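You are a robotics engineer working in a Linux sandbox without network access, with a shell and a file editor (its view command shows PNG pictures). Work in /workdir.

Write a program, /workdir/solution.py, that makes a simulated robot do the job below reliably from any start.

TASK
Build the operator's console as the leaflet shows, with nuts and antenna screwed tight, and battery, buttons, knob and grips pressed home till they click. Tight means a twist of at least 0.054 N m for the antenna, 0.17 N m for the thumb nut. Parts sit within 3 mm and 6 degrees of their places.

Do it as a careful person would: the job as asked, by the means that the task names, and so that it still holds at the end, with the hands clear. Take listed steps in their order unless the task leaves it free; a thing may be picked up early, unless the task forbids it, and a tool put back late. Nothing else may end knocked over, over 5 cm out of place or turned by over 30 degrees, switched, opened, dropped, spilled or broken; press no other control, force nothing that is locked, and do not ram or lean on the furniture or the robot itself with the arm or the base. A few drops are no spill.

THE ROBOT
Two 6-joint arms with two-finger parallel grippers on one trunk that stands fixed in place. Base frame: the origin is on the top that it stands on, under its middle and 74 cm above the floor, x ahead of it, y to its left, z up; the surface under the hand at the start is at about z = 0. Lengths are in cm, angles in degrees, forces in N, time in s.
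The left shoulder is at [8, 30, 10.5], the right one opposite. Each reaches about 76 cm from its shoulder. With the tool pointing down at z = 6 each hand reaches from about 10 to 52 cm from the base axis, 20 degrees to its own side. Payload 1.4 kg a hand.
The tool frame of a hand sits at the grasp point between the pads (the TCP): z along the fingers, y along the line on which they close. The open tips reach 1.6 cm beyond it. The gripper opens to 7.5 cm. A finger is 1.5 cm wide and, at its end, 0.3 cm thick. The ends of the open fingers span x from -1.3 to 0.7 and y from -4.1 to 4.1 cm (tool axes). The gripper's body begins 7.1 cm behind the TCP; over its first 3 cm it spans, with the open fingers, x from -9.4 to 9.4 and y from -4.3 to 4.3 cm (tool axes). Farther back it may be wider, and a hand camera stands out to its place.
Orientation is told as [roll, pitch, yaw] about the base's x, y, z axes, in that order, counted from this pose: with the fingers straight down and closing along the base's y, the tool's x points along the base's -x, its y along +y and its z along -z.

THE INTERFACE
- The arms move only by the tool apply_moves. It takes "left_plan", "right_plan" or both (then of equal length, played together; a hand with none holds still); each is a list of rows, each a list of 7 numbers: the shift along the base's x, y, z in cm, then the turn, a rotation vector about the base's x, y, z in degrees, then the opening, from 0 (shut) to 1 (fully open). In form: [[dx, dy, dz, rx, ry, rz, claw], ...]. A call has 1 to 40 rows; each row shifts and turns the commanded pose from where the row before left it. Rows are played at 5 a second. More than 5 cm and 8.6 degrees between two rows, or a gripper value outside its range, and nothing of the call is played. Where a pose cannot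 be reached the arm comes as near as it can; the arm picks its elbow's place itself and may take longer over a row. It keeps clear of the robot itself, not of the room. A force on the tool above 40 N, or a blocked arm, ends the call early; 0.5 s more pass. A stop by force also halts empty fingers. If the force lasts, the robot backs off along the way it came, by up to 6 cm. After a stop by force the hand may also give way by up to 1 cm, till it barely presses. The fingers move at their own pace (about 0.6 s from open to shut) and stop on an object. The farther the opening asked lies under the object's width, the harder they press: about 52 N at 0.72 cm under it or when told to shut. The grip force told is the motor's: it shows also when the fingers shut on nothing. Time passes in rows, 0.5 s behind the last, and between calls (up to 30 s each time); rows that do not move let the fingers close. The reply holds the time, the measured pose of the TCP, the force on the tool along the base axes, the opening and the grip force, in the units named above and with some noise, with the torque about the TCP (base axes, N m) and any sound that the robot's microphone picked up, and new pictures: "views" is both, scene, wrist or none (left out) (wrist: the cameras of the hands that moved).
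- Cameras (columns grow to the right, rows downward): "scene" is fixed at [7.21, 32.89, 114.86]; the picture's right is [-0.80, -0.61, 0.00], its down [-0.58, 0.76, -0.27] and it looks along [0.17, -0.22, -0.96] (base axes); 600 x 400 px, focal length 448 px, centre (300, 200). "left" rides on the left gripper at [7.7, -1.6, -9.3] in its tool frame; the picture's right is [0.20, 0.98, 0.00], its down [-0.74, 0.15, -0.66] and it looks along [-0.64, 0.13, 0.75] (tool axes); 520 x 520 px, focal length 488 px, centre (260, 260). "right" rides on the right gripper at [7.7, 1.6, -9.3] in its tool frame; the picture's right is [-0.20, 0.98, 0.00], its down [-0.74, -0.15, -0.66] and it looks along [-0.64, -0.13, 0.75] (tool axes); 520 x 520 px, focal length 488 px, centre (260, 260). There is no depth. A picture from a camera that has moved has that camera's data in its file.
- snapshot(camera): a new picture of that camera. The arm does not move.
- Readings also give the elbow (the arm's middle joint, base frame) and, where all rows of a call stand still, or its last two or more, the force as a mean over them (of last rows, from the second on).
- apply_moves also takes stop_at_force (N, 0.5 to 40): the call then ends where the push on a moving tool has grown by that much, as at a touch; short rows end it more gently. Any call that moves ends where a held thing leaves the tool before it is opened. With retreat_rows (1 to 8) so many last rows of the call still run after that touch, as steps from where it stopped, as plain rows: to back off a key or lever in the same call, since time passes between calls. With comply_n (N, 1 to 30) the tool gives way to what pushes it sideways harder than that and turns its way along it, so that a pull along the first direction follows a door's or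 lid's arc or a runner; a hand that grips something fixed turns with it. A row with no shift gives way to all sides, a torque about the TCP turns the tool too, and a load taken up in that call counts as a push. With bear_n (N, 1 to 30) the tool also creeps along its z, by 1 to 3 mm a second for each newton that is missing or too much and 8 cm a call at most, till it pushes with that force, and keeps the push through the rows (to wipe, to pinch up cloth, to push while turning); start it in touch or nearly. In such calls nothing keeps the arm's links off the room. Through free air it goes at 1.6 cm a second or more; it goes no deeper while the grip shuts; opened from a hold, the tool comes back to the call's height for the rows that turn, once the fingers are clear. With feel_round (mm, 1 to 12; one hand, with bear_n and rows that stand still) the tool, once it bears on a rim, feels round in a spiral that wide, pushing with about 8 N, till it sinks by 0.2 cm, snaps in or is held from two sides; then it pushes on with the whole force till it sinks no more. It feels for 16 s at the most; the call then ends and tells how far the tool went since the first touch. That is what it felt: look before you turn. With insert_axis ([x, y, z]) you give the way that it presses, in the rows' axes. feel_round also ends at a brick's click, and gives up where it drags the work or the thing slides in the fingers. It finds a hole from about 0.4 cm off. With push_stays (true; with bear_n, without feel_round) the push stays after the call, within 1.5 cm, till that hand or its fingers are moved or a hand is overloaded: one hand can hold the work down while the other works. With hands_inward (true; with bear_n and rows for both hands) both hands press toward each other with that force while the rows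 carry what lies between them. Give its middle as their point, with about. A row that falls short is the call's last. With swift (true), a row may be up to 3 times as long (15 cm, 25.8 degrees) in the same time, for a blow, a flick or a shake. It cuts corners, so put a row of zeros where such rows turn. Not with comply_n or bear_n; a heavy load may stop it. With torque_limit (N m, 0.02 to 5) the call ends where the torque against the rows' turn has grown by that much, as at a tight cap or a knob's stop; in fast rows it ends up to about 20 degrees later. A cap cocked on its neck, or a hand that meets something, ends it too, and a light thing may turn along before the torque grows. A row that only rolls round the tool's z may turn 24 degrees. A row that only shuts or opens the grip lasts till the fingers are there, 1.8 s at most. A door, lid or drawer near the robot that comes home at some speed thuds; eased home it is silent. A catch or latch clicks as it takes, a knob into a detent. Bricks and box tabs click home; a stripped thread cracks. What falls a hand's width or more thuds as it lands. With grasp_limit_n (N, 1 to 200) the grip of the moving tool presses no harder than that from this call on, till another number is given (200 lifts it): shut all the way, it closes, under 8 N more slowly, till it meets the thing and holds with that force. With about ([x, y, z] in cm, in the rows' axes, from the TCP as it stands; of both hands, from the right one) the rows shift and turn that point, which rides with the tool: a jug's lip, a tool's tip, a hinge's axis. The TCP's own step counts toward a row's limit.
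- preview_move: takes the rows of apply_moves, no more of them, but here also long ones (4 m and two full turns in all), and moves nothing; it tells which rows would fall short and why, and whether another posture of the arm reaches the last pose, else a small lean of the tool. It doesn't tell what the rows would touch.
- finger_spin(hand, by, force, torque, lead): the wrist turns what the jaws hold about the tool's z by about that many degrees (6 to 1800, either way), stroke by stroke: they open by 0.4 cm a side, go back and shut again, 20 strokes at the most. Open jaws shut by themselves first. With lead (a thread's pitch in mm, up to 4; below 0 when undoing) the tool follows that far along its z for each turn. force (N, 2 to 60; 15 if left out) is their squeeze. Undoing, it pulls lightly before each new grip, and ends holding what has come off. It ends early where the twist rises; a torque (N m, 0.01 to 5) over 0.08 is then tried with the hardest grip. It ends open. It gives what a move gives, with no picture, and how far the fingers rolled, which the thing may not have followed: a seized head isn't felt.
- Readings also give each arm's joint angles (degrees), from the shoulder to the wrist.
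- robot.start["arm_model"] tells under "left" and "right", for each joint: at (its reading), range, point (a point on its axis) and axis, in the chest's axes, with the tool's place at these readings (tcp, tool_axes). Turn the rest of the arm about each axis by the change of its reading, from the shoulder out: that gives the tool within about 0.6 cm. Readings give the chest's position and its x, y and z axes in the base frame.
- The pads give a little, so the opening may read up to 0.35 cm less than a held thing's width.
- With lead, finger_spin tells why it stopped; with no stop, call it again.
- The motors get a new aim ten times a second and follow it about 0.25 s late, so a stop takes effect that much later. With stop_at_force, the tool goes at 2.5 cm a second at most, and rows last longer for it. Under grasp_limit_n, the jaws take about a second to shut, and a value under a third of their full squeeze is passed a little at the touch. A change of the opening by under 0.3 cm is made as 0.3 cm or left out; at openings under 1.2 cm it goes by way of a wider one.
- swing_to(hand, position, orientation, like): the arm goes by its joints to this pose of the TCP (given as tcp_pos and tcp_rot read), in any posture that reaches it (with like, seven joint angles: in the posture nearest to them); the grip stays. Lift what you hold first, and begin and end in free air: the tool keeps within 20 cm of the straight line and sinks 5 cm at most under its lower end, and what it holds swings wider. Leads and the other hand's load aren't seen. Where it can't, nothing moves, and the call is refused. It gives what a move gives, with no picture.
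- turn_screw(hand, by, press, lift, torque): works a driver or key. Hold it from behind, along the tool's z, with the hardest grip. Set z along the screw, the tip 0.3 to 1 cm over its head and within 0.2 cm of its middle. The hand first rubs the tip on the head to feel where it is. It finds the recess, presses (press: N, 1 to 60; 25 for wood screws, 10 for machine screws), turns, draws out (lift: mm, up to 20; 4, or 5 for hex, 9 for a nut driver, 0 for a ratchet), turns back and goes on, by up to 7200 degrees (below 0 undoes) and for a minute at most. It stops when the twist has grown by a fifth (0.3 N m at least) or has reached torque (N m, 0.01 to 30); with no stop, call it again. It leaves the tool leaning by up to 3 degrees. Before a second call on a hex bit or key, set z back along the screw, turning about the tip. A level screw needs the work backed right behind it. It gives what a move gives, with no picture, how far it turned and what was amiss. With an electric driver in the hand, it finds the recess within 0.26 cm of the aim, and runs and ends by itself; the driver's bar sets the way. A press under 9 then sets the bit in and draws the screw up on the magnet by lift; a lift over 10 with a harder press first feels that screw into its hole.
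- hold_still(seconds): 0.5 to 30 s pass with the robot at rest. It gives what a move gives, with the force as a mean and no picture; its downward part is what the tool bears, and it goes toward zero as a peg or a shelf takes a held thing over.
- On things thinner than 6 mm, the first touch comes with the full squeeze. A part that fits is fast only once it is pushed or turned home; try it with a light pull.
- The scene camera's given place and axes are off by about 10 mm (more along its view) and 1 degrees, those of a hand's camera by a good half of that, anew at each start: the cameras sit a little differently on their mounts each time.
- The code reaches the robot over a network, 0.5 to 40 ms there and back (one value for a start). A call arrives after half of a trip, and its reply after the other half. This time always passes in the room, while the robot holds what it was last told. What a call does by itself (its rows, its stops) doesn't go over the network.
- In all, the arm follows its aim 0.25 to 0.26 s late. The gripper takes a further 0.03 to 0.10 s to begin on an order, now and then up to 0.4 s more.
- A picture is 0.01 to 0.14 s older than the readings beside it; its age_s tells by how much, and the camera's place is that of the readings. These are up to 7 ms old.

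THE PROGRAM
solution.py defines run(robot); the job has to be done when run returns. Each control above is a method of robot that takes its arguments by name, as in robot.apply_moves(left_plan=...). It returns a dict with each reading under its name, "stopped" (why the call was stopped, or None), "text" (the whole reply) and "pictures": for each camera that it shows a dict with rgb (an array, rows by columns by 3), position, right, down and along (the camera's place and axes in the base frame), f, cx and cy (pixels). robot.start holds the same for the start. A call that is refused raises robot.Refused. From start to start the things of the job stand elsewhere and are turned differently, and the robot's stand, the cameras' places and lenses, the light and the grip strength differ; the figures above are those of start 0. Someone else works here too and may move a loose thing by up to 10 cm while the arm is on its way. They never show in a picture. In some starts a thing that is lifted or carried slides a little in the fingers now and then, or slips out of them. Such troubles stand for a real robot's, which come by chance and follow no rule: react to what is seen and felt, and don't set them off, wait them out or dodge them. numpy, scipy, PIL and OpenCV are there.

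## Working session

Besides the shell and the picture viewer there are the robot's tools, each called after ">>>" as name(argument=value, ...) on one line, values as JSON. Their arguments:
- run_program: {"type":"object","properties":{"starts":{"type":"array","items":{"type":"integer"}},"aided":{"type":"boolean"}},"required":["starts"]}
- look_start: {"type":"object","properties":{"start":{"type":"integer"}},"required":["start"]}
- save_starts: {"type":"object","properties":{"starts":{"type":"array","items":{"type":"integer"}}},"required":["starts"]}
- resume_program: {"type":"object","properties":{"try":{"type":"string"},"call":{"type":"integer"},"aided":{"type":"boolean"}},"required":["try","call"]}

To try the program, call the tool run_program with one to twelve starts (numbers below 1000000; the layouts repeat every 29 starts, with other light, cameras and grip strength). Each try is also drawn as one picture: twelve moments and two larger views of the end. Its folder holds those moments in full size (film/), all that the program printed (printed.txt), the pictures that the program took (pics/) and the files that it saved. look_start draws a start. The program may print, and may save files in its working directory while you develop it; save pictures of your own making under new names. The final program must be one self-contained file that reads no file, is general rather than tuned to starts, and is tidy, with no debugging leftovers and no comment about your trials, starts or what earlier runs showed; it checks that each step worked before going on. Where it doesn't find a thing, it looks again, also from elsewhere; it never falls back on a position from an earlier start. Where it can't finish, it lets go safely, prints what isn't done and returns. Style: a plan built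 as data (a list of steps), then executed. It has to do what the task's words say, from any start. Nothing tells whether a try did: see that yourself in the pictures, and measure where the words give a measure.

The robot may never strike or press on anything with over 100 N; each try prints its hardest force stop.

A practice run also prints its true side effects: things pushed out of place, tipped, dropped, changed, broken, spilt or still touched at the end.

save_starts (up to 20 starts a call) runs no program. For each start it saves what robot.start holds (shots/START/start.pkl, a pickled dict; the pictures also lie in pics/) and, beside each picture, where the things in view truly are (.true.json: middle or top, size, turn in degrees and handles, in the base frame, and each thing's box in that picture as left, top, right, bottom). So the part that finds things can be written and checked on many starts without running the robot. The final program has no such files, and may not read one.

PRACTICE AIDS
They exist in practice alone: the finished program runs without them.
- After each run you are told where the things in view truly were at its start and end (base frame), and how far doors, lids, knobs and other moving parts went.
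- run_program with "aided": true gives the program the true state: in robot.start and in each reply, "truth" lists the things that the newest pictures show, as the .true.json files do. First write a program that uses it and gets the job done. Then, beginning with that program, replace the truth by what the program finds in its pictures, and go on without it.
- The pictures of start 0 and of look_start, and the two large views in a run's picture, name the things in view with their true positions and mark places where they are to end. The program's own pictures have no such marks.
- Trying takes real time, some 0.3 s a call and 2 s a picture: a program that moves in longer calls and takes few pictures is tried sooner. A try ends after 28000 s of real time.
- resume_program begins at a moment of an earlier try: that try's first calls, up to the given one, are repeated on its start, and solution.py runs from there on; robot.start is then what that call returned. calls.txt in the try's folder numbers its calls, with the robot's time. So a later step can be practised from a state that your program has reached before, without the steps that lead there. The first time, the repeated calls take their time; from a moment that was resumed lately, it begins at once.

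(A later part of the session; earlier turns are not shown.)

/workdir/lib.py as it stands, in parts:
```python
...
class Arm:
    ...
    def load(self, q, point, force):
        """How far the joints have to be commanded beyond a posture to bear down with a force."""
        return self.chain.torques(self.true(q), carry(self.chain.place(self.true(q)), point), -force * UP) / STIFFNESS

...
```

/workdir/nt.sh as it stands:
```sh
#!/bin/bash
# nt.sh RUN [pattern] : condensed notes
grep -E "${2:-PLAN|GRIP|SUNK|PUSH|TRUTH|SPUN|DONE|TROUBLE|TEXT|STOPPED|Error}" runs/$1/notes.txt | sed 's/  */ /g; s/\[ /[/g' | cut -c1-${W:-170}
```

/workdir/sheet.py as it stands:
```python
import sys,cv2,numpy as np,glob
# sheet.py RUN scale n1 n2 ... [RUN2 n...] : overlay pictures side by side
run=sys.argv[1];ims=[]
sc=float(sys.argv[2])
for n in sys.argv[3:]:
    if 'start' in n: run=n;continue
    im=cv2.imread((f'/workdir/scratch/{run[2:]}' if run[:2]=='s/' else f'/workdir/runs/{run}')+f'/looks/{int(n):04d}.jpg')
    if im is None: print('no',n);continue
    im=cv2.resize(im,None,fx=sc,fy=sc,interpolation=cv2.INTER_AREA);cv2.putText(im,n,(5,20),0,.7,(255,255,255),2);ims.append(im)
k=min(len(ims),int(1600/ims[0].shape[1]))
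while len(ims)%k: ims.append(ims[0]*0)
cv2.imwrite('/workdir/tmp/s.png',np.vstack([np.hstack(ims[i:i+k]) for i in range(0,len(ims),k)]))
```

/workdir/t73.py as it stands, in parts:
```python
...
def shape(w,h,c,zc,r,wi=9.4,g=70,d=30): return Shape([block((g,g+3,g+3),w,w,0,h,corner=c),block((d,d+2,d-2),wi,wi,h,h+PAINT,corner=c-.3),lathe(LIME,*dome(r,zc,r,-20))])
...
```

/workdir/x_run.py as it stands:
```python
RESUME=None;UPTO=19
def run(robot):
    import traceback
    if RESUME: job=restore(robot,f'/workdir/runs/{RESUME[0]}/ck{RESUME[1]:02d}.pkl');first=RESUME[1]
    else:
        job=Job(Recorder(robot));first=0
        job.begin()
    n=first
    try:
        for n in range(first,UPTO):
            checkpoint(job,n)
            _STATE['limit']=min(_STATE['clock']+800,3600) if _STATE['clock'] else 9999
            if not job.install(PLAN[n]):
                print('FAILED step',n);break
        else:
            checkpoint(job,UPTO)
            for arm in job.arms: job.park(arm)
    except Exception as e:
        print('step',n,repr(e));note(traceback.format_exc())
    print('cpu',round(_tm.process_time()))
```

```bash
cd /workdir; cat harness.py 2>/dev/null | head -120; ls; cat x_drop.py src/x_drop.py 2>/dev/null; cat build.py go.sh
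```

```text
# development only: logging around the real program
import pickle as _pk, time as _tm, os as _os
np.set_printoptions(precision=2, suppress=True, linewidth=220)
_LOG = None
_STATE = dict(calls=0, clock=0.0, looks=0, last=None)
def note(*items):
    global _LOG
    if _LOG is None: _LOG = open(_os.environ.get("NOTES", "notes.txt"), "w", buffering=1)
    print(f"[{_STATE['calls']} {_STATE['clock']:.0f}s]", *(f"{x:.2f}" if isinstance(x, (float, np.floating)) else x for x in items), file=_LOG)
def _pack(reply):
    d = {k: v for k, v in reply.items() if k != "pictures"}
    d["pictures"] = {c: {**{a: b for a, b in p.items() if a != "rgb"}, "png": cv2.imencode(".png", p["rgb"][:, :, ::-1])[1]} for c, p in (reply.get("pictures") or {}).items()}
    return d
class Recorder:
    def __init__(s, robot, calls=0):
        s._r = robot; s.start = robot.start; s.Refused = robot.Refused; _STATE["calls"] = calls
        s._f = open("log.pkl", "wb"); _pk.dump(("start", {}, _pack(robot.start)), s._f)
    def __getattr__(s, name):
        if name.startswith("_"): raise AttributeError(name)
        def call(**k):
            if _STATE["clock"] > _STATE.get("limit", 1e9): raise RuntimeError("dev time limit")
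            reply = getattr(s._r, name)(**k)
            _STATE["calls"] += 1; _STATE["clock"] = reply.get("clock", _STATE["clock"])
            _pk.dump((name, k, _pack(reply)), s._f); s._f.flush()
            extra = [l for l in reply["text"].split("\n") if l and not l.startswith(("clock", "left", "right", "chest", "taken", "stops so far"))]
            if extra and name not in ("snapshot", "preview_move"): note("TEXT", name, extra)
            return reply
        return call
def shown(look):
    P = look.picture; im = (255 * np.clip(P.smooth[:, :, ::-1] / 200, 0, 1) ** 0.7).astype(np.uint8)
    im = cv2.resize(im, None, fx=2, fy=2, interpolation=cv2.INTER_CUBIC)
    things = [t for t in look.world.things if t.known and P.frames(*look.body(t))]
    hand = P.hand
    items = [(*look.body(t), look.around(*look.body(t), [o for o in things if o is not t]), (255, 0, 255) if t in look.seen else (0, 0, 255), hand) for t in things]
    items += [(*b, [], (0, 255, 0), [h for h in hand if h is not b]) for b in hand]
    for shape, frame, others, colour, P.hand in items:
        for px in Edges(P, shape, frame, others, most=500).pixels:
            x, y = np.round((px + .5) * 2 - .5).astype(int); im[y:y + 2, x:x + 2] = colour
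    P.hand = hand
    _os.makedirs("looks", exist_ok=True); cv2.imwrite(f"looks/{_STATE['calls']:04d}.jpg", im, [1, 88])
    if _STATE.get("dump") is None: _STATE["dump"] = open("looks.pkl", "wb")
    w, a = look.world, look.arm
    _pk.dump(dict(call=_STATE["calls"], arm=a.name, camera=a.camera(), mount=a.mount(), opening=a.opening, gain=list(a.gains), held=a.held and (a.held.kind.name, a.hold, a.felt),
                  things=[(t.kind.name, w.frame(t), t in look.seen, t.step and t.step.place) for t in w.things if t.known]), _STATE["dump"]); _STATE["dump"].flush()
    note("LOOK", look.arm.name, look.arm.tool()[:3, 3], "seen", [t.kind.name for t in look.seen])

def checkpoint(job, index):
    robot = job.robot; job.robot = None
    for a in job.arms: a.robot = None; a.reply = None
    class P(_pk.Pickler):
        def persistent_id(s, o):
            if isinstance(o, Kind): return ("kind", o.name)
            if isinstance(o, Step): return ("step", next(i for i, x in enumerate(PLAN) if x is o))
            if isinstance(o, type) and globals().get(o.__name__) is o: return ("class", o.__name__)
        def reducer_override(s, o):
            if type(o) in (Job, Arm, World, Thing, Chain): return object.__new__, (type(o),), o.__dict__
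            return NotImplemented
    with open(f"ck{index:02d}.pkl", "wb") as f: P(f).dump((job, _STATE["calls"]))
    job.robot = robot
    for a in job.arms: a.robot = robot
    note("CHECKPOINT", index, "call", _STATE["calls"])
def restore(robot, path):
    class U(_pk.Unpickler):
        def persistent_load(s, k): return KINDS[k[1]] if k[0] == "kind" else PLAN[k[1]] if k[0] == "step" else globals()[k[1]]
    job, calls = U(open(path, "rb")).load()
    job.robot = Recorder(robot, calls)
    for a in job.arms: a.robot = job.robot; a.__dict__.setdefault("clicked", False); a.__dict__.setdefault("pinching", None); "gains" in a.__dict__ or a.__dict__.update(gains=[a.gain])
    for a in job.arms:
        if "sent" not in a.__dict__: a.read(robot.start); a.swing(a.q); a.lag[:] = a.lag.mean(0)
    for a in job.arms: a.chain.range[2, 0] = STRAIGHTEST; a.lag = a.lag.clip(-0.8, 0.8)
    for a in job.arms: a.__dict__.setdefault("oriented", True); a.__dict__.setdefault("width", a.opening)
    for t in job.world.things: t.__dict__.setdefault("failures", [])
    job.world.leaflet = job.world.things[1]
    return job
def tell(job, reply, names):
    for t in reply.get("truth") or []:
        if t["name"] in names and t["foot_top_z"][0] > 0.2: note("TRUTH", t["name"], np.array(t["centre"]), t.get("yaw"), "tilt", t.get("tilt"), "foot", t["foot_top_z"])
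__pycache__
backup
build.py
crop.py
dev.py
e40.py
e41.py
ed.py
fake.py
go.sh
harness.py
jt.py
kin.py
ld.py
lf.sh
lib.py
lk.py
lk2.py
ly.sh
mdl.py
mont.py
nt.sh
old_arm.py
old_geom.py
old_vision.py
pics
pv.py
replay.py
rig.py
rp.py
runs
scratch
sheet.py
shots
solution.py
src
st.sh
start0
t1.py
t10.py
t11.py
t12.py
t13.py
t14.py
t15.py
t16.py
t17.py
t18.py
t19.py
t2.py
t20.py
t21.py
t22.py
t23.py
t24.py
t25.py
t26.py
t27.py
t28.py
t29.py
t3.py
t30.py
t31.py
t32.py
t33.py
t34.py
t35.py
t36.py
t37.py
t38.py
t39.py
t4.py
t40.py
t41.py
t42.py
t43.py
t44.py
t45.py
t46.py
t47.py
t48.py
t49.py
t5.py
t50.py
t51.py
t52.py
t53.py
t54.py
t55.py
t56.py
t57.py
t58.py
t59.py
t6.py
t60.py
t61.py
t62.py
t63.py
t64.py
t65.py
t66.py
t67.py
t68.py
t69.py
t7.py
t70.py
t71.py
t72.py
t73.py
t74.py
t75.py
t76.py
t8.py
t9.py
tmp
tr.py
views.py
wg.py
x_base.py
x_drop.py
x_guard.py
x_run.py
x_survey.py
x_wig.py
def toss(job,name,rng):
    step=Step(name,"case",(0,0),STEM,4.6,"lay");w=job.world
    plan=job.plan(step);arm=plan.grip.arm;thing=plan.thing
    job.pick(thing,plan.grip)
    for frame in islice(free_places(job.room(arm),KINDS["circuit board"],[arm],arm.tool()[:2,3]),40):
        away=frame[:2,3]-arm.chain.pivots[0,:2];b=np.degrees(np.arctan2(away[1],away[0]))
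        lean=rng.uniform(55,100);roll=rng.choice([0,0,30,-30])
        tool=pose(frame[:3,3]+UP*rng.uniform(8.5,11),turn([0,0,b])@turn([0,-lean,0])@turn([0,0,roll])@DOWN)
        near=arm.posture(pose(frame[:3,3]+UP*10,turn([0,0,b])@turn([0,-35,0])@DOWN))[0]
        q,m=arm.posture(tool,near)
        if m>3 and job.room(arm).clearance(q[None],job.cloud(arm))[0]>0.8:
            try: job.drive(arm,q,3);break
            except Trouble as e: note('TROUBLE',e)
    arm.held=None;arm.spread(7);arm.play([arm.aim]*4)
    note('TOSSED',name,frame[:2,3]);return thing,arm,frame
def run(robot):
    import traceback
    job=Job(Recorder(robot));job.begin();w=job.world
    note('LEAFLET',w.state[w.leaflet.slots],'dish',w.things[2].known,w.state[w.things[2].slots])
    rng=np.random.default_rng(int(abs(robot.start['left_tcp_pos'][1])*100))
    names=["joystick module","radio module","battery","thumb nut","antenna","green button","white button","stop button","dial knob","dust boot","ball grip"]
    for name in rng.permutation(names)[:7]:
        try:
            thing,arm,frame=toss(job,str(name),rng)
            for d in (30,23):
                look=job.view(frame[:2,3],d,[arm])
                for t in arm.reply.get('truth') or []:
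                    if t['name']==name: note('LIES',name,t['centre'],t['yaw'],t['tilt'],t['foot_top_z'])
            t=min((t for t in arm.reply['truth'] if t['name']==name),key=lambda t:norm(t['centre'][:2]-frame[:2,3]))
            job.view(t['centre'][:2],22,[arm]);note('SHOT',name,arm.name,t['centre'],t['yaw'],t['tilt'])
            w.put(thing,[*t['centre'][:2],0],(.5,.5,5))
        except Exception as e:
            note('TROUBLE',repr(e),traceback.format_exc());job.recover(PLAN[0])
    print('cpu',round(_tm.process_time()))
import sys,glob,re
src="\n\n".join(open(f).read() for f in sorted(glob.glob('/workdir/src/*.py')))
if sys.argv[1:]==['final']:
    src="".join(l for l in src.splitlines(True) if not l.rstrip().endswith('#dbg'))
    open('/workdir/solution.py','w').write(src)
else:
    lib=src+"\n\n"+open('/workdir/harness.py').read()
    open('/workdir/lib.py','w').write(lib)
    if sys.argv[1:]: open('/workdir/solution.py','w').write(lib+"\n\n"+open(sys.argv[1]).read())
#!/bin/bash
# go.sh [RUN k [UPTO]] : build, fresh or resuming
cd /workdir
if [ -n "$1" ] && [ "$1" != "-" ]; then sed -i "1s/.*/RESUME=('$1',$2);UPTO=${3:-19}/" x_run.py; grep "CHECKPOINT $2 " runs/$1/notes.txt; else sed -i "1s/.*/RESUME=None;UPTO=${2:-19}/" x_run.py; fi
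python build.py x_run.py && python -m py_compile solution.py
```

```bash
cd /workdir; grep -n "def resting" -A14 src/*.py | cut -d- -f3- | head -30; ./nt.sh 039_start1 "TROUBLE|taken|GRIP|PLAN" | cut -c1-220 | head -40;  ./nt.sh 039_start3 "TROUBLE|taken" | cut -c1-220 | head
```

```text
src/a_geom.py:154:    def resting(self, axes):
        """The pose in which it touches the table with these axes, its middle above the origin."""
        return pose([*-(axes @ self.middle)[:2], -(self.corners @ axes[2]).min()], axes)
[30 101s] PLAN joystick module 1.82 right [10.69 -10.75] lean [-0. -0.] None 1.80
[38 113s] GRIP joystick module right opening 3.29 pad in part [-0.13 0.03 1.86] off [0.13 0.03 -0.01 0.24 -0.1 -0.8 ]
[44 131s] PLAN radio module 2.09 right [42.04 -12.23] lean [-0. -0.] None 1.80
[52 143s] GRIP radio module right opening 3.49 pad in part [-0.01 0.01 1.59] off [0.01 -0.02 0.09 -0.22 -0.41 0.15]
[58 163s] PLAN antenna 2.90 right [48.58 -42.89] lean [-0. -0.] None 1.80
[70 185s] GRIP antenna right opening 1.24 pad in part [-0.03 -0.02 1.29] off [-0.02 -0.01 -0.09 0.55 0.17 -105.06]
[79 209s] PLAN thumb nut 2.26 right [10.4 -48.98] lean [-0. -0.] None 1.80
[88 222s] taken 0.07 0.00 7.92 [0.29 0.27 0.08 0.13 0.77 -0.16]
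[88 222s] TROUBLE Trouble('the fingers have not taken the thumb nut properly') Traceback (most recent call last):
 raise Trouble(f"the fingers have not taken the {kind.name} properly")
<run_path>.Trouble: the fingers have not taken the thumb nut properly
[156 229s] PLAN ball grip 1.77 right [33.11 -56.72] lean [-0. -0.] None 1.80
[166 249s] GRIP ball grip right opening 2.50 pad in part [0.01 -0. 0.79] off [-0.01 0.02 0.16 0.26 0.4 -74.7 ]
[172 272s] PLAN dial knob 5.28 left [24.62 21.53] lean [-16. -0.] None 1.80
[181 291s] GRIP dial knob left opening 2.05 pad in part [0.13 0.01 1.1 ] off [0.64 0.1 0.19 45.4 0.43 -157.5 ]
[185 309s] TROUBLE ValueError('min() iterable argument is empty') Traceback (most recent call last):
[185 309s] PLAN white button 1.96 right [27.77 3.44] lean [-0. -0.] None 1.80
[195 330s] taken 0.59 0.12 1.42 [0.07 -0.07 -0.04 2.41 1.94 -0.13]
[195 330s] TROUBLE Trouble('the fingers have not taken the white button properly') Traceback (most recent call last):
 raise Trouble(f"the fingers have not taken the {kind.name} properly")
<run_path>.Trouble: the fingers have not taken the white button properly
[54 141s] taken 0.48 0.68 4.30 [-0.18 0.03 0.22 -0.7 0.27 0.95]
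[54 141s] TROUBLE Trouble('the fingers have not taken the dust boot properly') Traceback (most recent call last):
 raise Trouble(f"the fingers have not taken the {kind.name} properly")
<run_path>.Trouble: the fingers have not taken the dust boot properly
[80 207s] TROUBLE ValueError('min() iterable argument is empty') Traceback (most recent call last):
```

```bash
cd /workdir; sed -n '/^\[79 /,/^\[89 /p' runs/039_start1/notes.txt | grep -v late | cut -c1-200 | head -40; python sheet.py 039_start1 0.4 83 86 88 192 194 195 2>&1 | tail -2; ls runs/039_start1/looks | tr '\n' ' '
```

```text
[79 209s] PLAN thumb nut 2.26 right [ 10.4  -48.98] lean [-0. -0.] None 1.80
[80 212s]   track thumb nut 0.00 edges 0.85 like 0.50 surprise 4.57 share 1.00 bare 0.00 [-0.07  0.11  0.25] True
[80 212s]  blob 5211 [ 15.77 -75.91] [('face panel', '0.01 0.47 0.20'), ('face panel', '0.01 0.39 0.18'), ('face panel', '0.00 0.00 0.00')]
[80 212s]  blob 2371 [ -2.19 -68.15] [('dial knob', '0.25 0.55 0.79'), ('radio module', '0.07 0.22 0.63'), ('radio module', '0.07 0.22 0.69')]
[80 212s]  blob 753 [ 18.   -44.67] [('blue button', '0.84 0.93 0.08')]
[80 212s] LOOK right [ 10.58 -48.97   8.61] seen ['thumb nut']
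[80 212s]   home 21.94 over 6.56 tilt 22.57
[82 215s]   track thumb nut 0.00 edges 0.00 like 0.00 surprise 0.00 share 1.00 bare 1.00 [-0.  0. -0.] False
[82 215s]   track thumb nut 0.70 edges 0.07 like 0.00 surprise 15.83 share 1.00 bare 1.00 [-2.6  -1.54  0.22] False
[82 215s]  blob 5321 [  1.94 -58.25] [('dial knob', '0.11 0.25 0.92'), ('radio module', '0.06 0.16 0.42'), ('radio module', '0.05 0.15 0.54')]
[82 215s]  blob 3506 [  3.65 -49.43] [('thumb nut', '0.28 0.83 0.35'), ('yellow button', '0.19 0.50 0.45'), ('radio module', '0.02 0.20 0.10')]
[82 215s] LOOK right [ 10.25 -49.31   2.61] seen []
[82 215s]   home 1.98 over 0.56 tilt 0.18
[82 215s]    trim [ 1.72  0.98 -0.  ]
[83 217s]    trim [-0.77 -1.45 -0.  ]
[84 219s]    trim [-0.12  0.43 -0.  ]
[85 219s]  blob 4915 [  2.19 -58.05] [('dial knob', '0.18 0.41 0.83'), ('white button', '0.09 0.20 0.87'), ('radio module', '0.04 0.13 0.42')]
[85 219s]  blob 2729 [  3.78 -49.42] [('thumb nut', '0.26 0.84 0.24')]
[85 219s] LOOK right [ 10.42 -49.22   2.52] seen []
[85 219s]   home 0.44 over 0.47 tilt 0.68
[86 221s]    settle -0.01
[86 221s]  blob 4428 [  2.43 -57.18] [('dial knob', '0.16 0.44 0.68'), ('white button', '0.10 0.22 0.66'), ('radio module', '0.06 0.15 0.50')]
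[86 221s]  blob 2782 [  3.78 -49.48] [('thumb nut', '0.24 0.85 0.24')]
[86 221s] LOOK right [ 10.35 -49.03   2.04] seen []
[88 222s]   track thumb nut 0.15 edges 0.06 like 0.00 surprise 5.04 share 0.60 bare 0.90 [0.32 0.28 0.06] False
[88 222s]   taken 0.07 0.00 7.92 [ 0.29  0.27  0.08  0.13  0.77 -0.16]
[88 222s] TROUBLE Trouble('the fingers have not taken the thumb nut properly') Traceback (most recent call last):
  File "solution.py", line 2134, in run
    thing,arm,frame=toss(job,str(name),rng)
                    ~~~~^^^^^^^^^^^^^^^^^^^
  File "solution.py", line 2114, in toss
    job.pick(thing,plan.grip)
    ~~~~~~~~^^^^^^^^^^^^^^^^^
  File "solution.py", line 1770, in pick
    raise Trouble(f"the fingers have not taken the {kind.name} properly")
<run_path>.Trouble: the fingers have not taken the thumb nut properly

[91 226s]  blob 6993 [ -2.39 -72.75] [('radio module', '0.10 0.27 0.84'), ('case', '0.09 0.39 0.15'), ('radio module', '0.08 0.23 0.81')]
[91 226s]  blob 4689 [  3.09 -49.31] [('thumb nut', '0.61 0.86 1.00'), ('yellow button', '0.16 0.25 1.00'), ('radio module', '0.02 0.13 0.74')]
[91 226s]  FOUND thumb nut [  3.44 -48.91 -38.92] False
no 194
no 195
0000.jpg 0001.jpg 0004.jpg 0005.jpg 0006.jpg 0007.jpg 0008.jpg 0009.jpg 0011.jpg 0012.jpg 0013.jpg 0014.jpg 0015.jpg 0016.jpg 0017.jpg 0018.jpg 0019.jpg 0020.jpg 0021.jpg 0023.jpg 0025.jpg 0031.jpg 0033.jpg 0035.jpg 0036.jpg 0038.jpg 0042.jpg 0043.jpg 0044.jpg 0045.jpg 0047.jpg 0049.jpg 0050.jpg 0052.jpg 0056.jpg 0057.jpg 0058.jpg 0059.jpg 0062.jpg 0065.jpg 0068.jpg 0070.jpg 0074.jpg 0075.jpg 0076.jpg 0080.jpg 0082.jpg 0085.jpg 0086.jpg 0091.jpg 0157.jpg 0159.jpg 0164.jpg 0166.jpg 0170.jpg 0171.jpg 0172.jpg 0174.jpg 0176.jpg 0178.jpg 0179.jpg 0181.jpg 0184.jpg 0185.jpg 0187.jpg 0189.jpg 0192.jpg 0193.jpg 0198.jpg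 
```

```bash
cd /workdir; sed -n '/^\[185 309s\] PLAN/,/^\[196 /p' runs/039_start1/notes.txt | grep -v -E "late|blob|File|raise|~~" | cut -c1-200 | head -40; echo; sed -n '/^\[4[4-9] .*PLAN dust/,/^\[55 /p' runs/039_start3/notes.txt | grep -v -E "late|blob|File|raise|~~" | cut -c1-200 | head -30; ls runs/039_start1/pics | tail -22 | tr '\n' ' '; cat sheet.py
```

```text
[185 309s] PLAN white button 1.96 right [27.77  3.44] lean [-0. -0.] None 1.80
[187 321s]   track case 0.00 edges 0.99 like 0.57 surprise 1.30 share 0.09 bare 0.00 [-0.09 -0.02 -0.02] True
[187 321s]   track battery 0.00 edges 0.93 like 0.58 surprise 2.50 share 0.52 bare 0.01 [ 0.04  0.19 -0.06] True
[187 321s]   track white button 0.00 edges 0.68 like 0.65 surprise 1.90 share 1.00 bare 0.00 [ 0.04 -0.05  0.05] True
[187 321s] LOOK right [27.5   3.44  8.4 ] seen ['case', 'battery', 'white button']
[187 321s]   home 10.96 over 6.40 tilt 9.83
[189 323s]   track case 0.00 edges 0.78 like 0.69 surprise 7.22 share 0.17 bare 0.00 [-0.07  0.01 -0.11] True
[189 323s]   track white button 0.00 edges 0.59 like 0.26 surprise 5.61 share 1.00 bare 0.06 [-0.06 -0.07 -0.05] True
[189 323s] LOOK right [28.13  3.41  2.63] seen ['case', 'white button']
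[189 323s]   home 3.54 over 0.63 tilt 0.43
[189 323s]    trim [-3.24  1.43  0.  ]
[190 325s]    trim [ 0.08 -0.98  0.  ]
[191 327s]    trim [-0.13 -0.13  0.  ]
[192 327s]   track case 0.00 edges 0.77 like 0.69 surprise 5.26 share 0.18 bare 0.00 [-0.07 -0.04 -0.02] True
[192 327s]   track white button 0.00 edges 0.59 like 0.27 surprise 3.77 share 1.00 bare 0.02 [-0.03 -0.05  0.01] True
[192 327s] LOOK right [27.85  3.52  2.47] seen ['case', 'white button']
[192 327s]   home 0.53 over 0.47 tilt 0.66
[193 328s]    settle -0.03
[193 328s]   track case 0.00 edges 0.75 like 0.68 surprise 4.03 share 0.18 bare 0.00 [-0.03 -0.04 -0.07] True
[193 328s]   track white button 0.00 edges 0.50 like 0.23 surprise 4.37 share 1.00 bare 0.02 [-0.   -0.07 -0.  ] False
[193 328s]   track white button 0.70 edges 0.53 like 0.23 surprise 1.75 share 1.00 bare 0.02 [ 0.01 -0.09  0.02] True
[193 328s] LOOK right [27.75  3.37  1.98] seen ['case', 'white button']
[195 330s]   track white button 0.15 edges 0.54 like 0.12 surprise 0.96 share 0.92 bare 0.00 [ 0.09 -0.09 -0.05] False
[195 330s]   taken 0.59 0.12 1.42 [ 0.07 -0.07 -0.04  2.41  1.94 -0.13]
[195 330s] TROUBLE Trouble('the fingers have not taken the white button properly') Traceback (most recent call last):
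    thing,arm,frame=toss(job,str(name),rng)
    job.pick(thing,plan.grip)
<run_path>.Trouble: the fingers have not taken the white button properly

[198 334s]   track case 0.00 edges 0.94 like 0.55 surprise 2.00 share 0.09 bare 0.00 [-0.08 -0.06  0.02] True
[198 334s]   track face panel 0.00 edges 0.95 like 0.71 surprise 1.43 share 0.07 bare 0.00 [-0.04 -0.1   0.02] True
[198 334s]   track white button 0.00 edges 0.66 like 0.64 surprise 7.84 share 1.00 bare 0.00 [-0.07 -0.09  0.19] True
[198 334s] LOOK right [27.84  3.4   8.67] seen ['case', 'face panel', 'white button']

[45 126s] PLAN dust boot 1.77 right [ 15.57 -17.34] lean [-0. -0.] None 1.80
[46 131s]   track case 0.00 edges 0.63 like 0.68 surprise 4.71 share 0.48 bare 0.02 [-0.12 -0.02  0.14] True
[46 131s]   track dust boot 0.00 edges 0.79 like 0.86 surprise 0.72 share 0.96 bare 0.03 [-0.04  0.03  0.03] True
[46 131s]   track thumb nut 0.00 edges 0.58 like 0.46 surprise 1.59 share 0.58 bare 0.00 [-0.01  0.1  -0.11] True
[46 131s] LOOK right [ 16.43 -16.64   8.26] seen ['case', 'dust boot', 'thumb nut']
[46 131s]   home 15.84 over 6.46 tilt 25.06
[48 134s]   track case 0.00 edges 0.68 like 0.65 surprise 2.65 share 0.16 bare 0.03 [-0.03  0.01  0.09] True
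[48 134s]   track dust boot 0.00 edges 0.71 like 0.84 surprise 1.98 share 1.00 bare 0.02 [-0.03  0.01 -0.  ] True
[48 134s] LOOK right [ 15.51 -17.1    2.32] seen ['case', 'dust boot']
[48 134s]   home 1.73 over 0.52 tilt 0.45
[48 134s]    trim [ 1.71 -0.28  0.  ]
[49 136s]    trim [ 0.31 -0.44  0.  ]
[50 136s]   track case 0.00 edges 0.76 like 0.70 surprise 2.10 share 0.15 bare 0.03 [-0.01 -0.02  0.06] True
[50 136s]   track dust boot 0.00 edges 0.71 like 0.84 surprise 1.66 share 1.00 bare 0.04 [-0.01 -0.04 -0.02] True
[50 136s] LOOK right [ 15.62 -17.06   2.26] seen ['case', 'dust boot']
[50 136s]   home 1.01 over 0.46 tilt 0.35
[51 138s]    settle 0.07
[51 138s]   track case 0.00 edges 0.73 like 0.66 surprise 1.13 share 0.11 bare 0.05 [ 0.   -0.05  0.04] True
[51 138s]   track dust boot 0.00 edges 0.70 like 0.83 surprise 1.00 share 1.00 bare 0.03 [-0.   -0.01 -0.01] True
[51 138s] LOOK right [ 15.56 -17.16   1.86] seen ['case', 'dust boot']
[54 141s]   track dust boot 0.15 edges 0.44 like 0.68 surprise 3.46 share 0.99 bare 0.02 [-0.12  0.04  0.16] False
[54 141s]   taken 0.48 0.68 4.30 [-0.18  0.03  0.22 -0.7   0.27  0.95]
[54 141s] TROUBLE Trouble('the fingers have not taken the dust boot properly') Traceback (most recent call last):
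    thing,arm,frame=toss(job,str(name),rng)
    job.pick(thing,plan.grip)
<run_path>.Trouble: the fingers have not taken the dust boot properly

[57 146s]   track case 0.00 edges 0.62 like 0.70 surprise 3.16 share 0.44 bare 0.03 [ 0.13  0.07 -0.  ] True
[57 146s]   track dust boot 0.00 edges 0.79 like 0.86 surprise 0.32 share 0.96 bare 0.02 [-0.    0.02  0.02] True
[57 146s]   track thumb nut 0.00 edges 0.70 like 0.54 surprise 5.59 share 0.79 bare 0.01 [ 0.05 -0.04  0.  ] True
207_left.json 207_left.png 208_left.json 208_left.png 210_left.json 210_left.png 214_left.json 214_left.png 215_left.json 215_left.png 218_right.json 218_right.png 220_right.json 220_right.png 223_right.json 223_right.png 224_right.json 224_right.png 226_right.json 226_right.png 230_right.json 230_right.png import sys,cv2,numpy as np,glob
# sheet.py RUN scale n1 n2 ... [RUN2 n...] : overlay pictures side by side
run=sys.argv[1];ims=[]
sc=float(sys.argv[2])
for n in sys.argv[3:]:
    if 'start' in n: run=n;continue
    im=cv2.imread((f'/workdir/scratch/{run[2:]}' if run[:2]=='s/' else f'/workdir/runs/{run}')+f'/looks/{int(n):04d}.jpg')
    if im is None: print('no',n);continue
    im=cv2.resize(im,None,fx=sc,fy=sc,interpolation=cv2.INTER_AREA);cv2.putText(im,n,(5,20),0,.7,(255,255,255),2);ims.append(im)
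k=min(len(ims),int(1600/ims[0].shape[1]))
while len(ims)%k: ims.append(ims[0]*0)
cv2.imwrite('/workdir/tmp/s.png',np.vstack([np.hstack(ims[i:i+k]) for i in range(0,len(ims),k)]))
```

```bash
cd /workdir; ls runs/039_start1/pics | grep png | sed -n '60,80p' | tr '\n' ' '; cat > t77.py <<'E'
import pickle,cv2,numpy as np,sys
def pics(run,calls):
    f=open(f'/workdir/runs/{run}/log.pkl','rb');n=0;out=[]
    while True:
        try: name,k,r=pickle.load(f)
        except EOFError: break
        if n in calls:
            for c,p in r['pictures'].items(): out.append(cv2.imdecode(p['png'],1))
        n+=1
    return out
if __name__=='__main__':
    a=sys.argv[1:];ims=[]
    while a:
        run=a.pop(0);calls=[]
        while a and a[0].isdigit(): calls.append(int(a.pop(0)))
        ims+=pics(run,calls)
    cv2.imwrite('/workdir/tmp/s.png',np.hstack([i for i in ims if i.shape[0]==520]))
E
python t77.py 039_start1 193 195 039_start3 54; grep -n "def likeness" -A12 src/c_vision.py; grep -n "class Sight" -A48 src/c_vision.py
```

```text
193_right.png 198_right.png 199_right.png 200_right.png 203_left.png 205_left.png 207_left.png 208_left.png 210_left.png 214_left.png 215_left.png 218_right.png 220_right.png 223_right.png 224_right.png 226_right.png 230_right.png 12:def likeness(seen, expected):
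13-    seen, expected = hue(seen), hue(expected)
14-    tint = 0.085 + 0.24 * np.linalg.norm(expected[..., :2], axis=-1)
15-    gaps = seen - expected
16-    return np.exp(-0.5 * ((gaps[..., :2] ** 2).sum(-1) / tint ** 2 + (gaps[..., 2] / 0.6) ** 2))
17-
18-
19-def balance(pixels, gains):
20-    """The gain that gives the table, the bluest large area, its own colour; gains keeps those of earlier pictures."""
21-    red, blue, light = (hue(pixels * np.median(gains, axis=0)) - hue(TABLE)).T
22-    table = (np.abs(blue - red - 0.08) < 0.2) & (np.abs(blue + red) < 0.16) & (light > -0.7)
23-    if table.mean() > 0.06:
24-        table &= blue - red > np.quantile((blue - red)[table], 0.8) - 0.1
179:class Sight:
180-    """How much of a shape should be in view, and whether its colours or those of the table are there."""
181-
182-    def __init__(self, picture, shape, frame, others=()):
183-        self.share = self.area = self.likeness = self.bare = self.alone = 0.0
184-        box = picture.frames(shape, frame)
185-        if box is None:
186-            return
187-        low, high = np.maximum(box[0] - 5, -300), np.minimum(box[1] + 5, picture.size + 300)
188-        grid = low + (high - low) * (np.indices((26, 26)).reshape(2, -1).T + 0.5) / 26
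189-        depth, colour, shade, owner = picture.cast([(shape, frame)], grid)
190-        free = picture.inside(grid, 1) & (picture.cast([*others, *picture.hand], grid)[0] >= depth)
191-        shown, beside = free & (owner == 0), free & (owner < 0)
192-        if shown.any():
193-            bare = picture.bare[tuple(np.clip(grid, 0, picture.size - 1).astype(int).T[::-1])]
194-            self.share, self.area = shown.sum() / (owner == 0).sum(), shown.mean() * np.prod(high - low)
195-            self.likeness = float(likeness(picture.sample(grid[None, shown])[0], (colour * shade)[shown]).mean())
196-            self.bare, self.alone = bare[shown].mean(), bare[beside].sum() / max(beside.sum(), 1)
197-
198-
199-def fit(picture, shape, guess, doubt, others=(), start=None, reach=8):
200-    """Refines a pose in the camera's frame; doubt is the covariance of the guess, in the shape's axes.
201-
202-    Returns the pose, the share of the expected edges that were found, and the information gained.
203-    """
204-    frame, prior = guess if start is None else start, np.linalg.inv(doubt)
205-    score, gained = 0.0, np.zeros((6, 6))
206-    for spreads in (np.geomspace(reach / 1.8, 1.2, 10), [1.3, 1.0, 0.8, 0.8, 0.7, 0.7]):
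207-        edges = Edges(picture, shape, frame, others)
208-        if len(edges) < 12:
209-            return frame, 0.0, np.zeros((6, 6))
210-        edges.scan(np.ceil(2 * spreads[0]))
211-        for spread in spreads:
212-            moved_by, slopes = edges.shift(frame)
213-            gaps, weights = edges.match(moved_by, spread)
214-            weighted = slopes.T * weights * edges.trust / (spread ** 2 * (1.5 + len(edges) / 100))
215-            gained = weighted @ slopes
216-            step = np.linalg.solve(gained + prior, weighted @ gaps - prior @ step_of(inv(guess) @ frame))
217-            frame = frame @ nudge(step)
218-        found = weights * np.exp(-0.5 * (gaps / 0.9) ** 2)
219-        score = 1.35 * np.average(found, weights=np.minimum(edges.strength, 80) * edges.trust)
220-    return frame, score, gained
221-
222-
223-def slide(picture, shape, frame, reach, deep=0.0, others=()):
224-    """Shifts a pose by up to reach pixels across the line of sight and deep cm along it, to where it matches best."""
225-    edges = Edges(picture, shape, frame, others, most=160)
226-    if len(edges) < 12:
227-        return frame, 0.0
```

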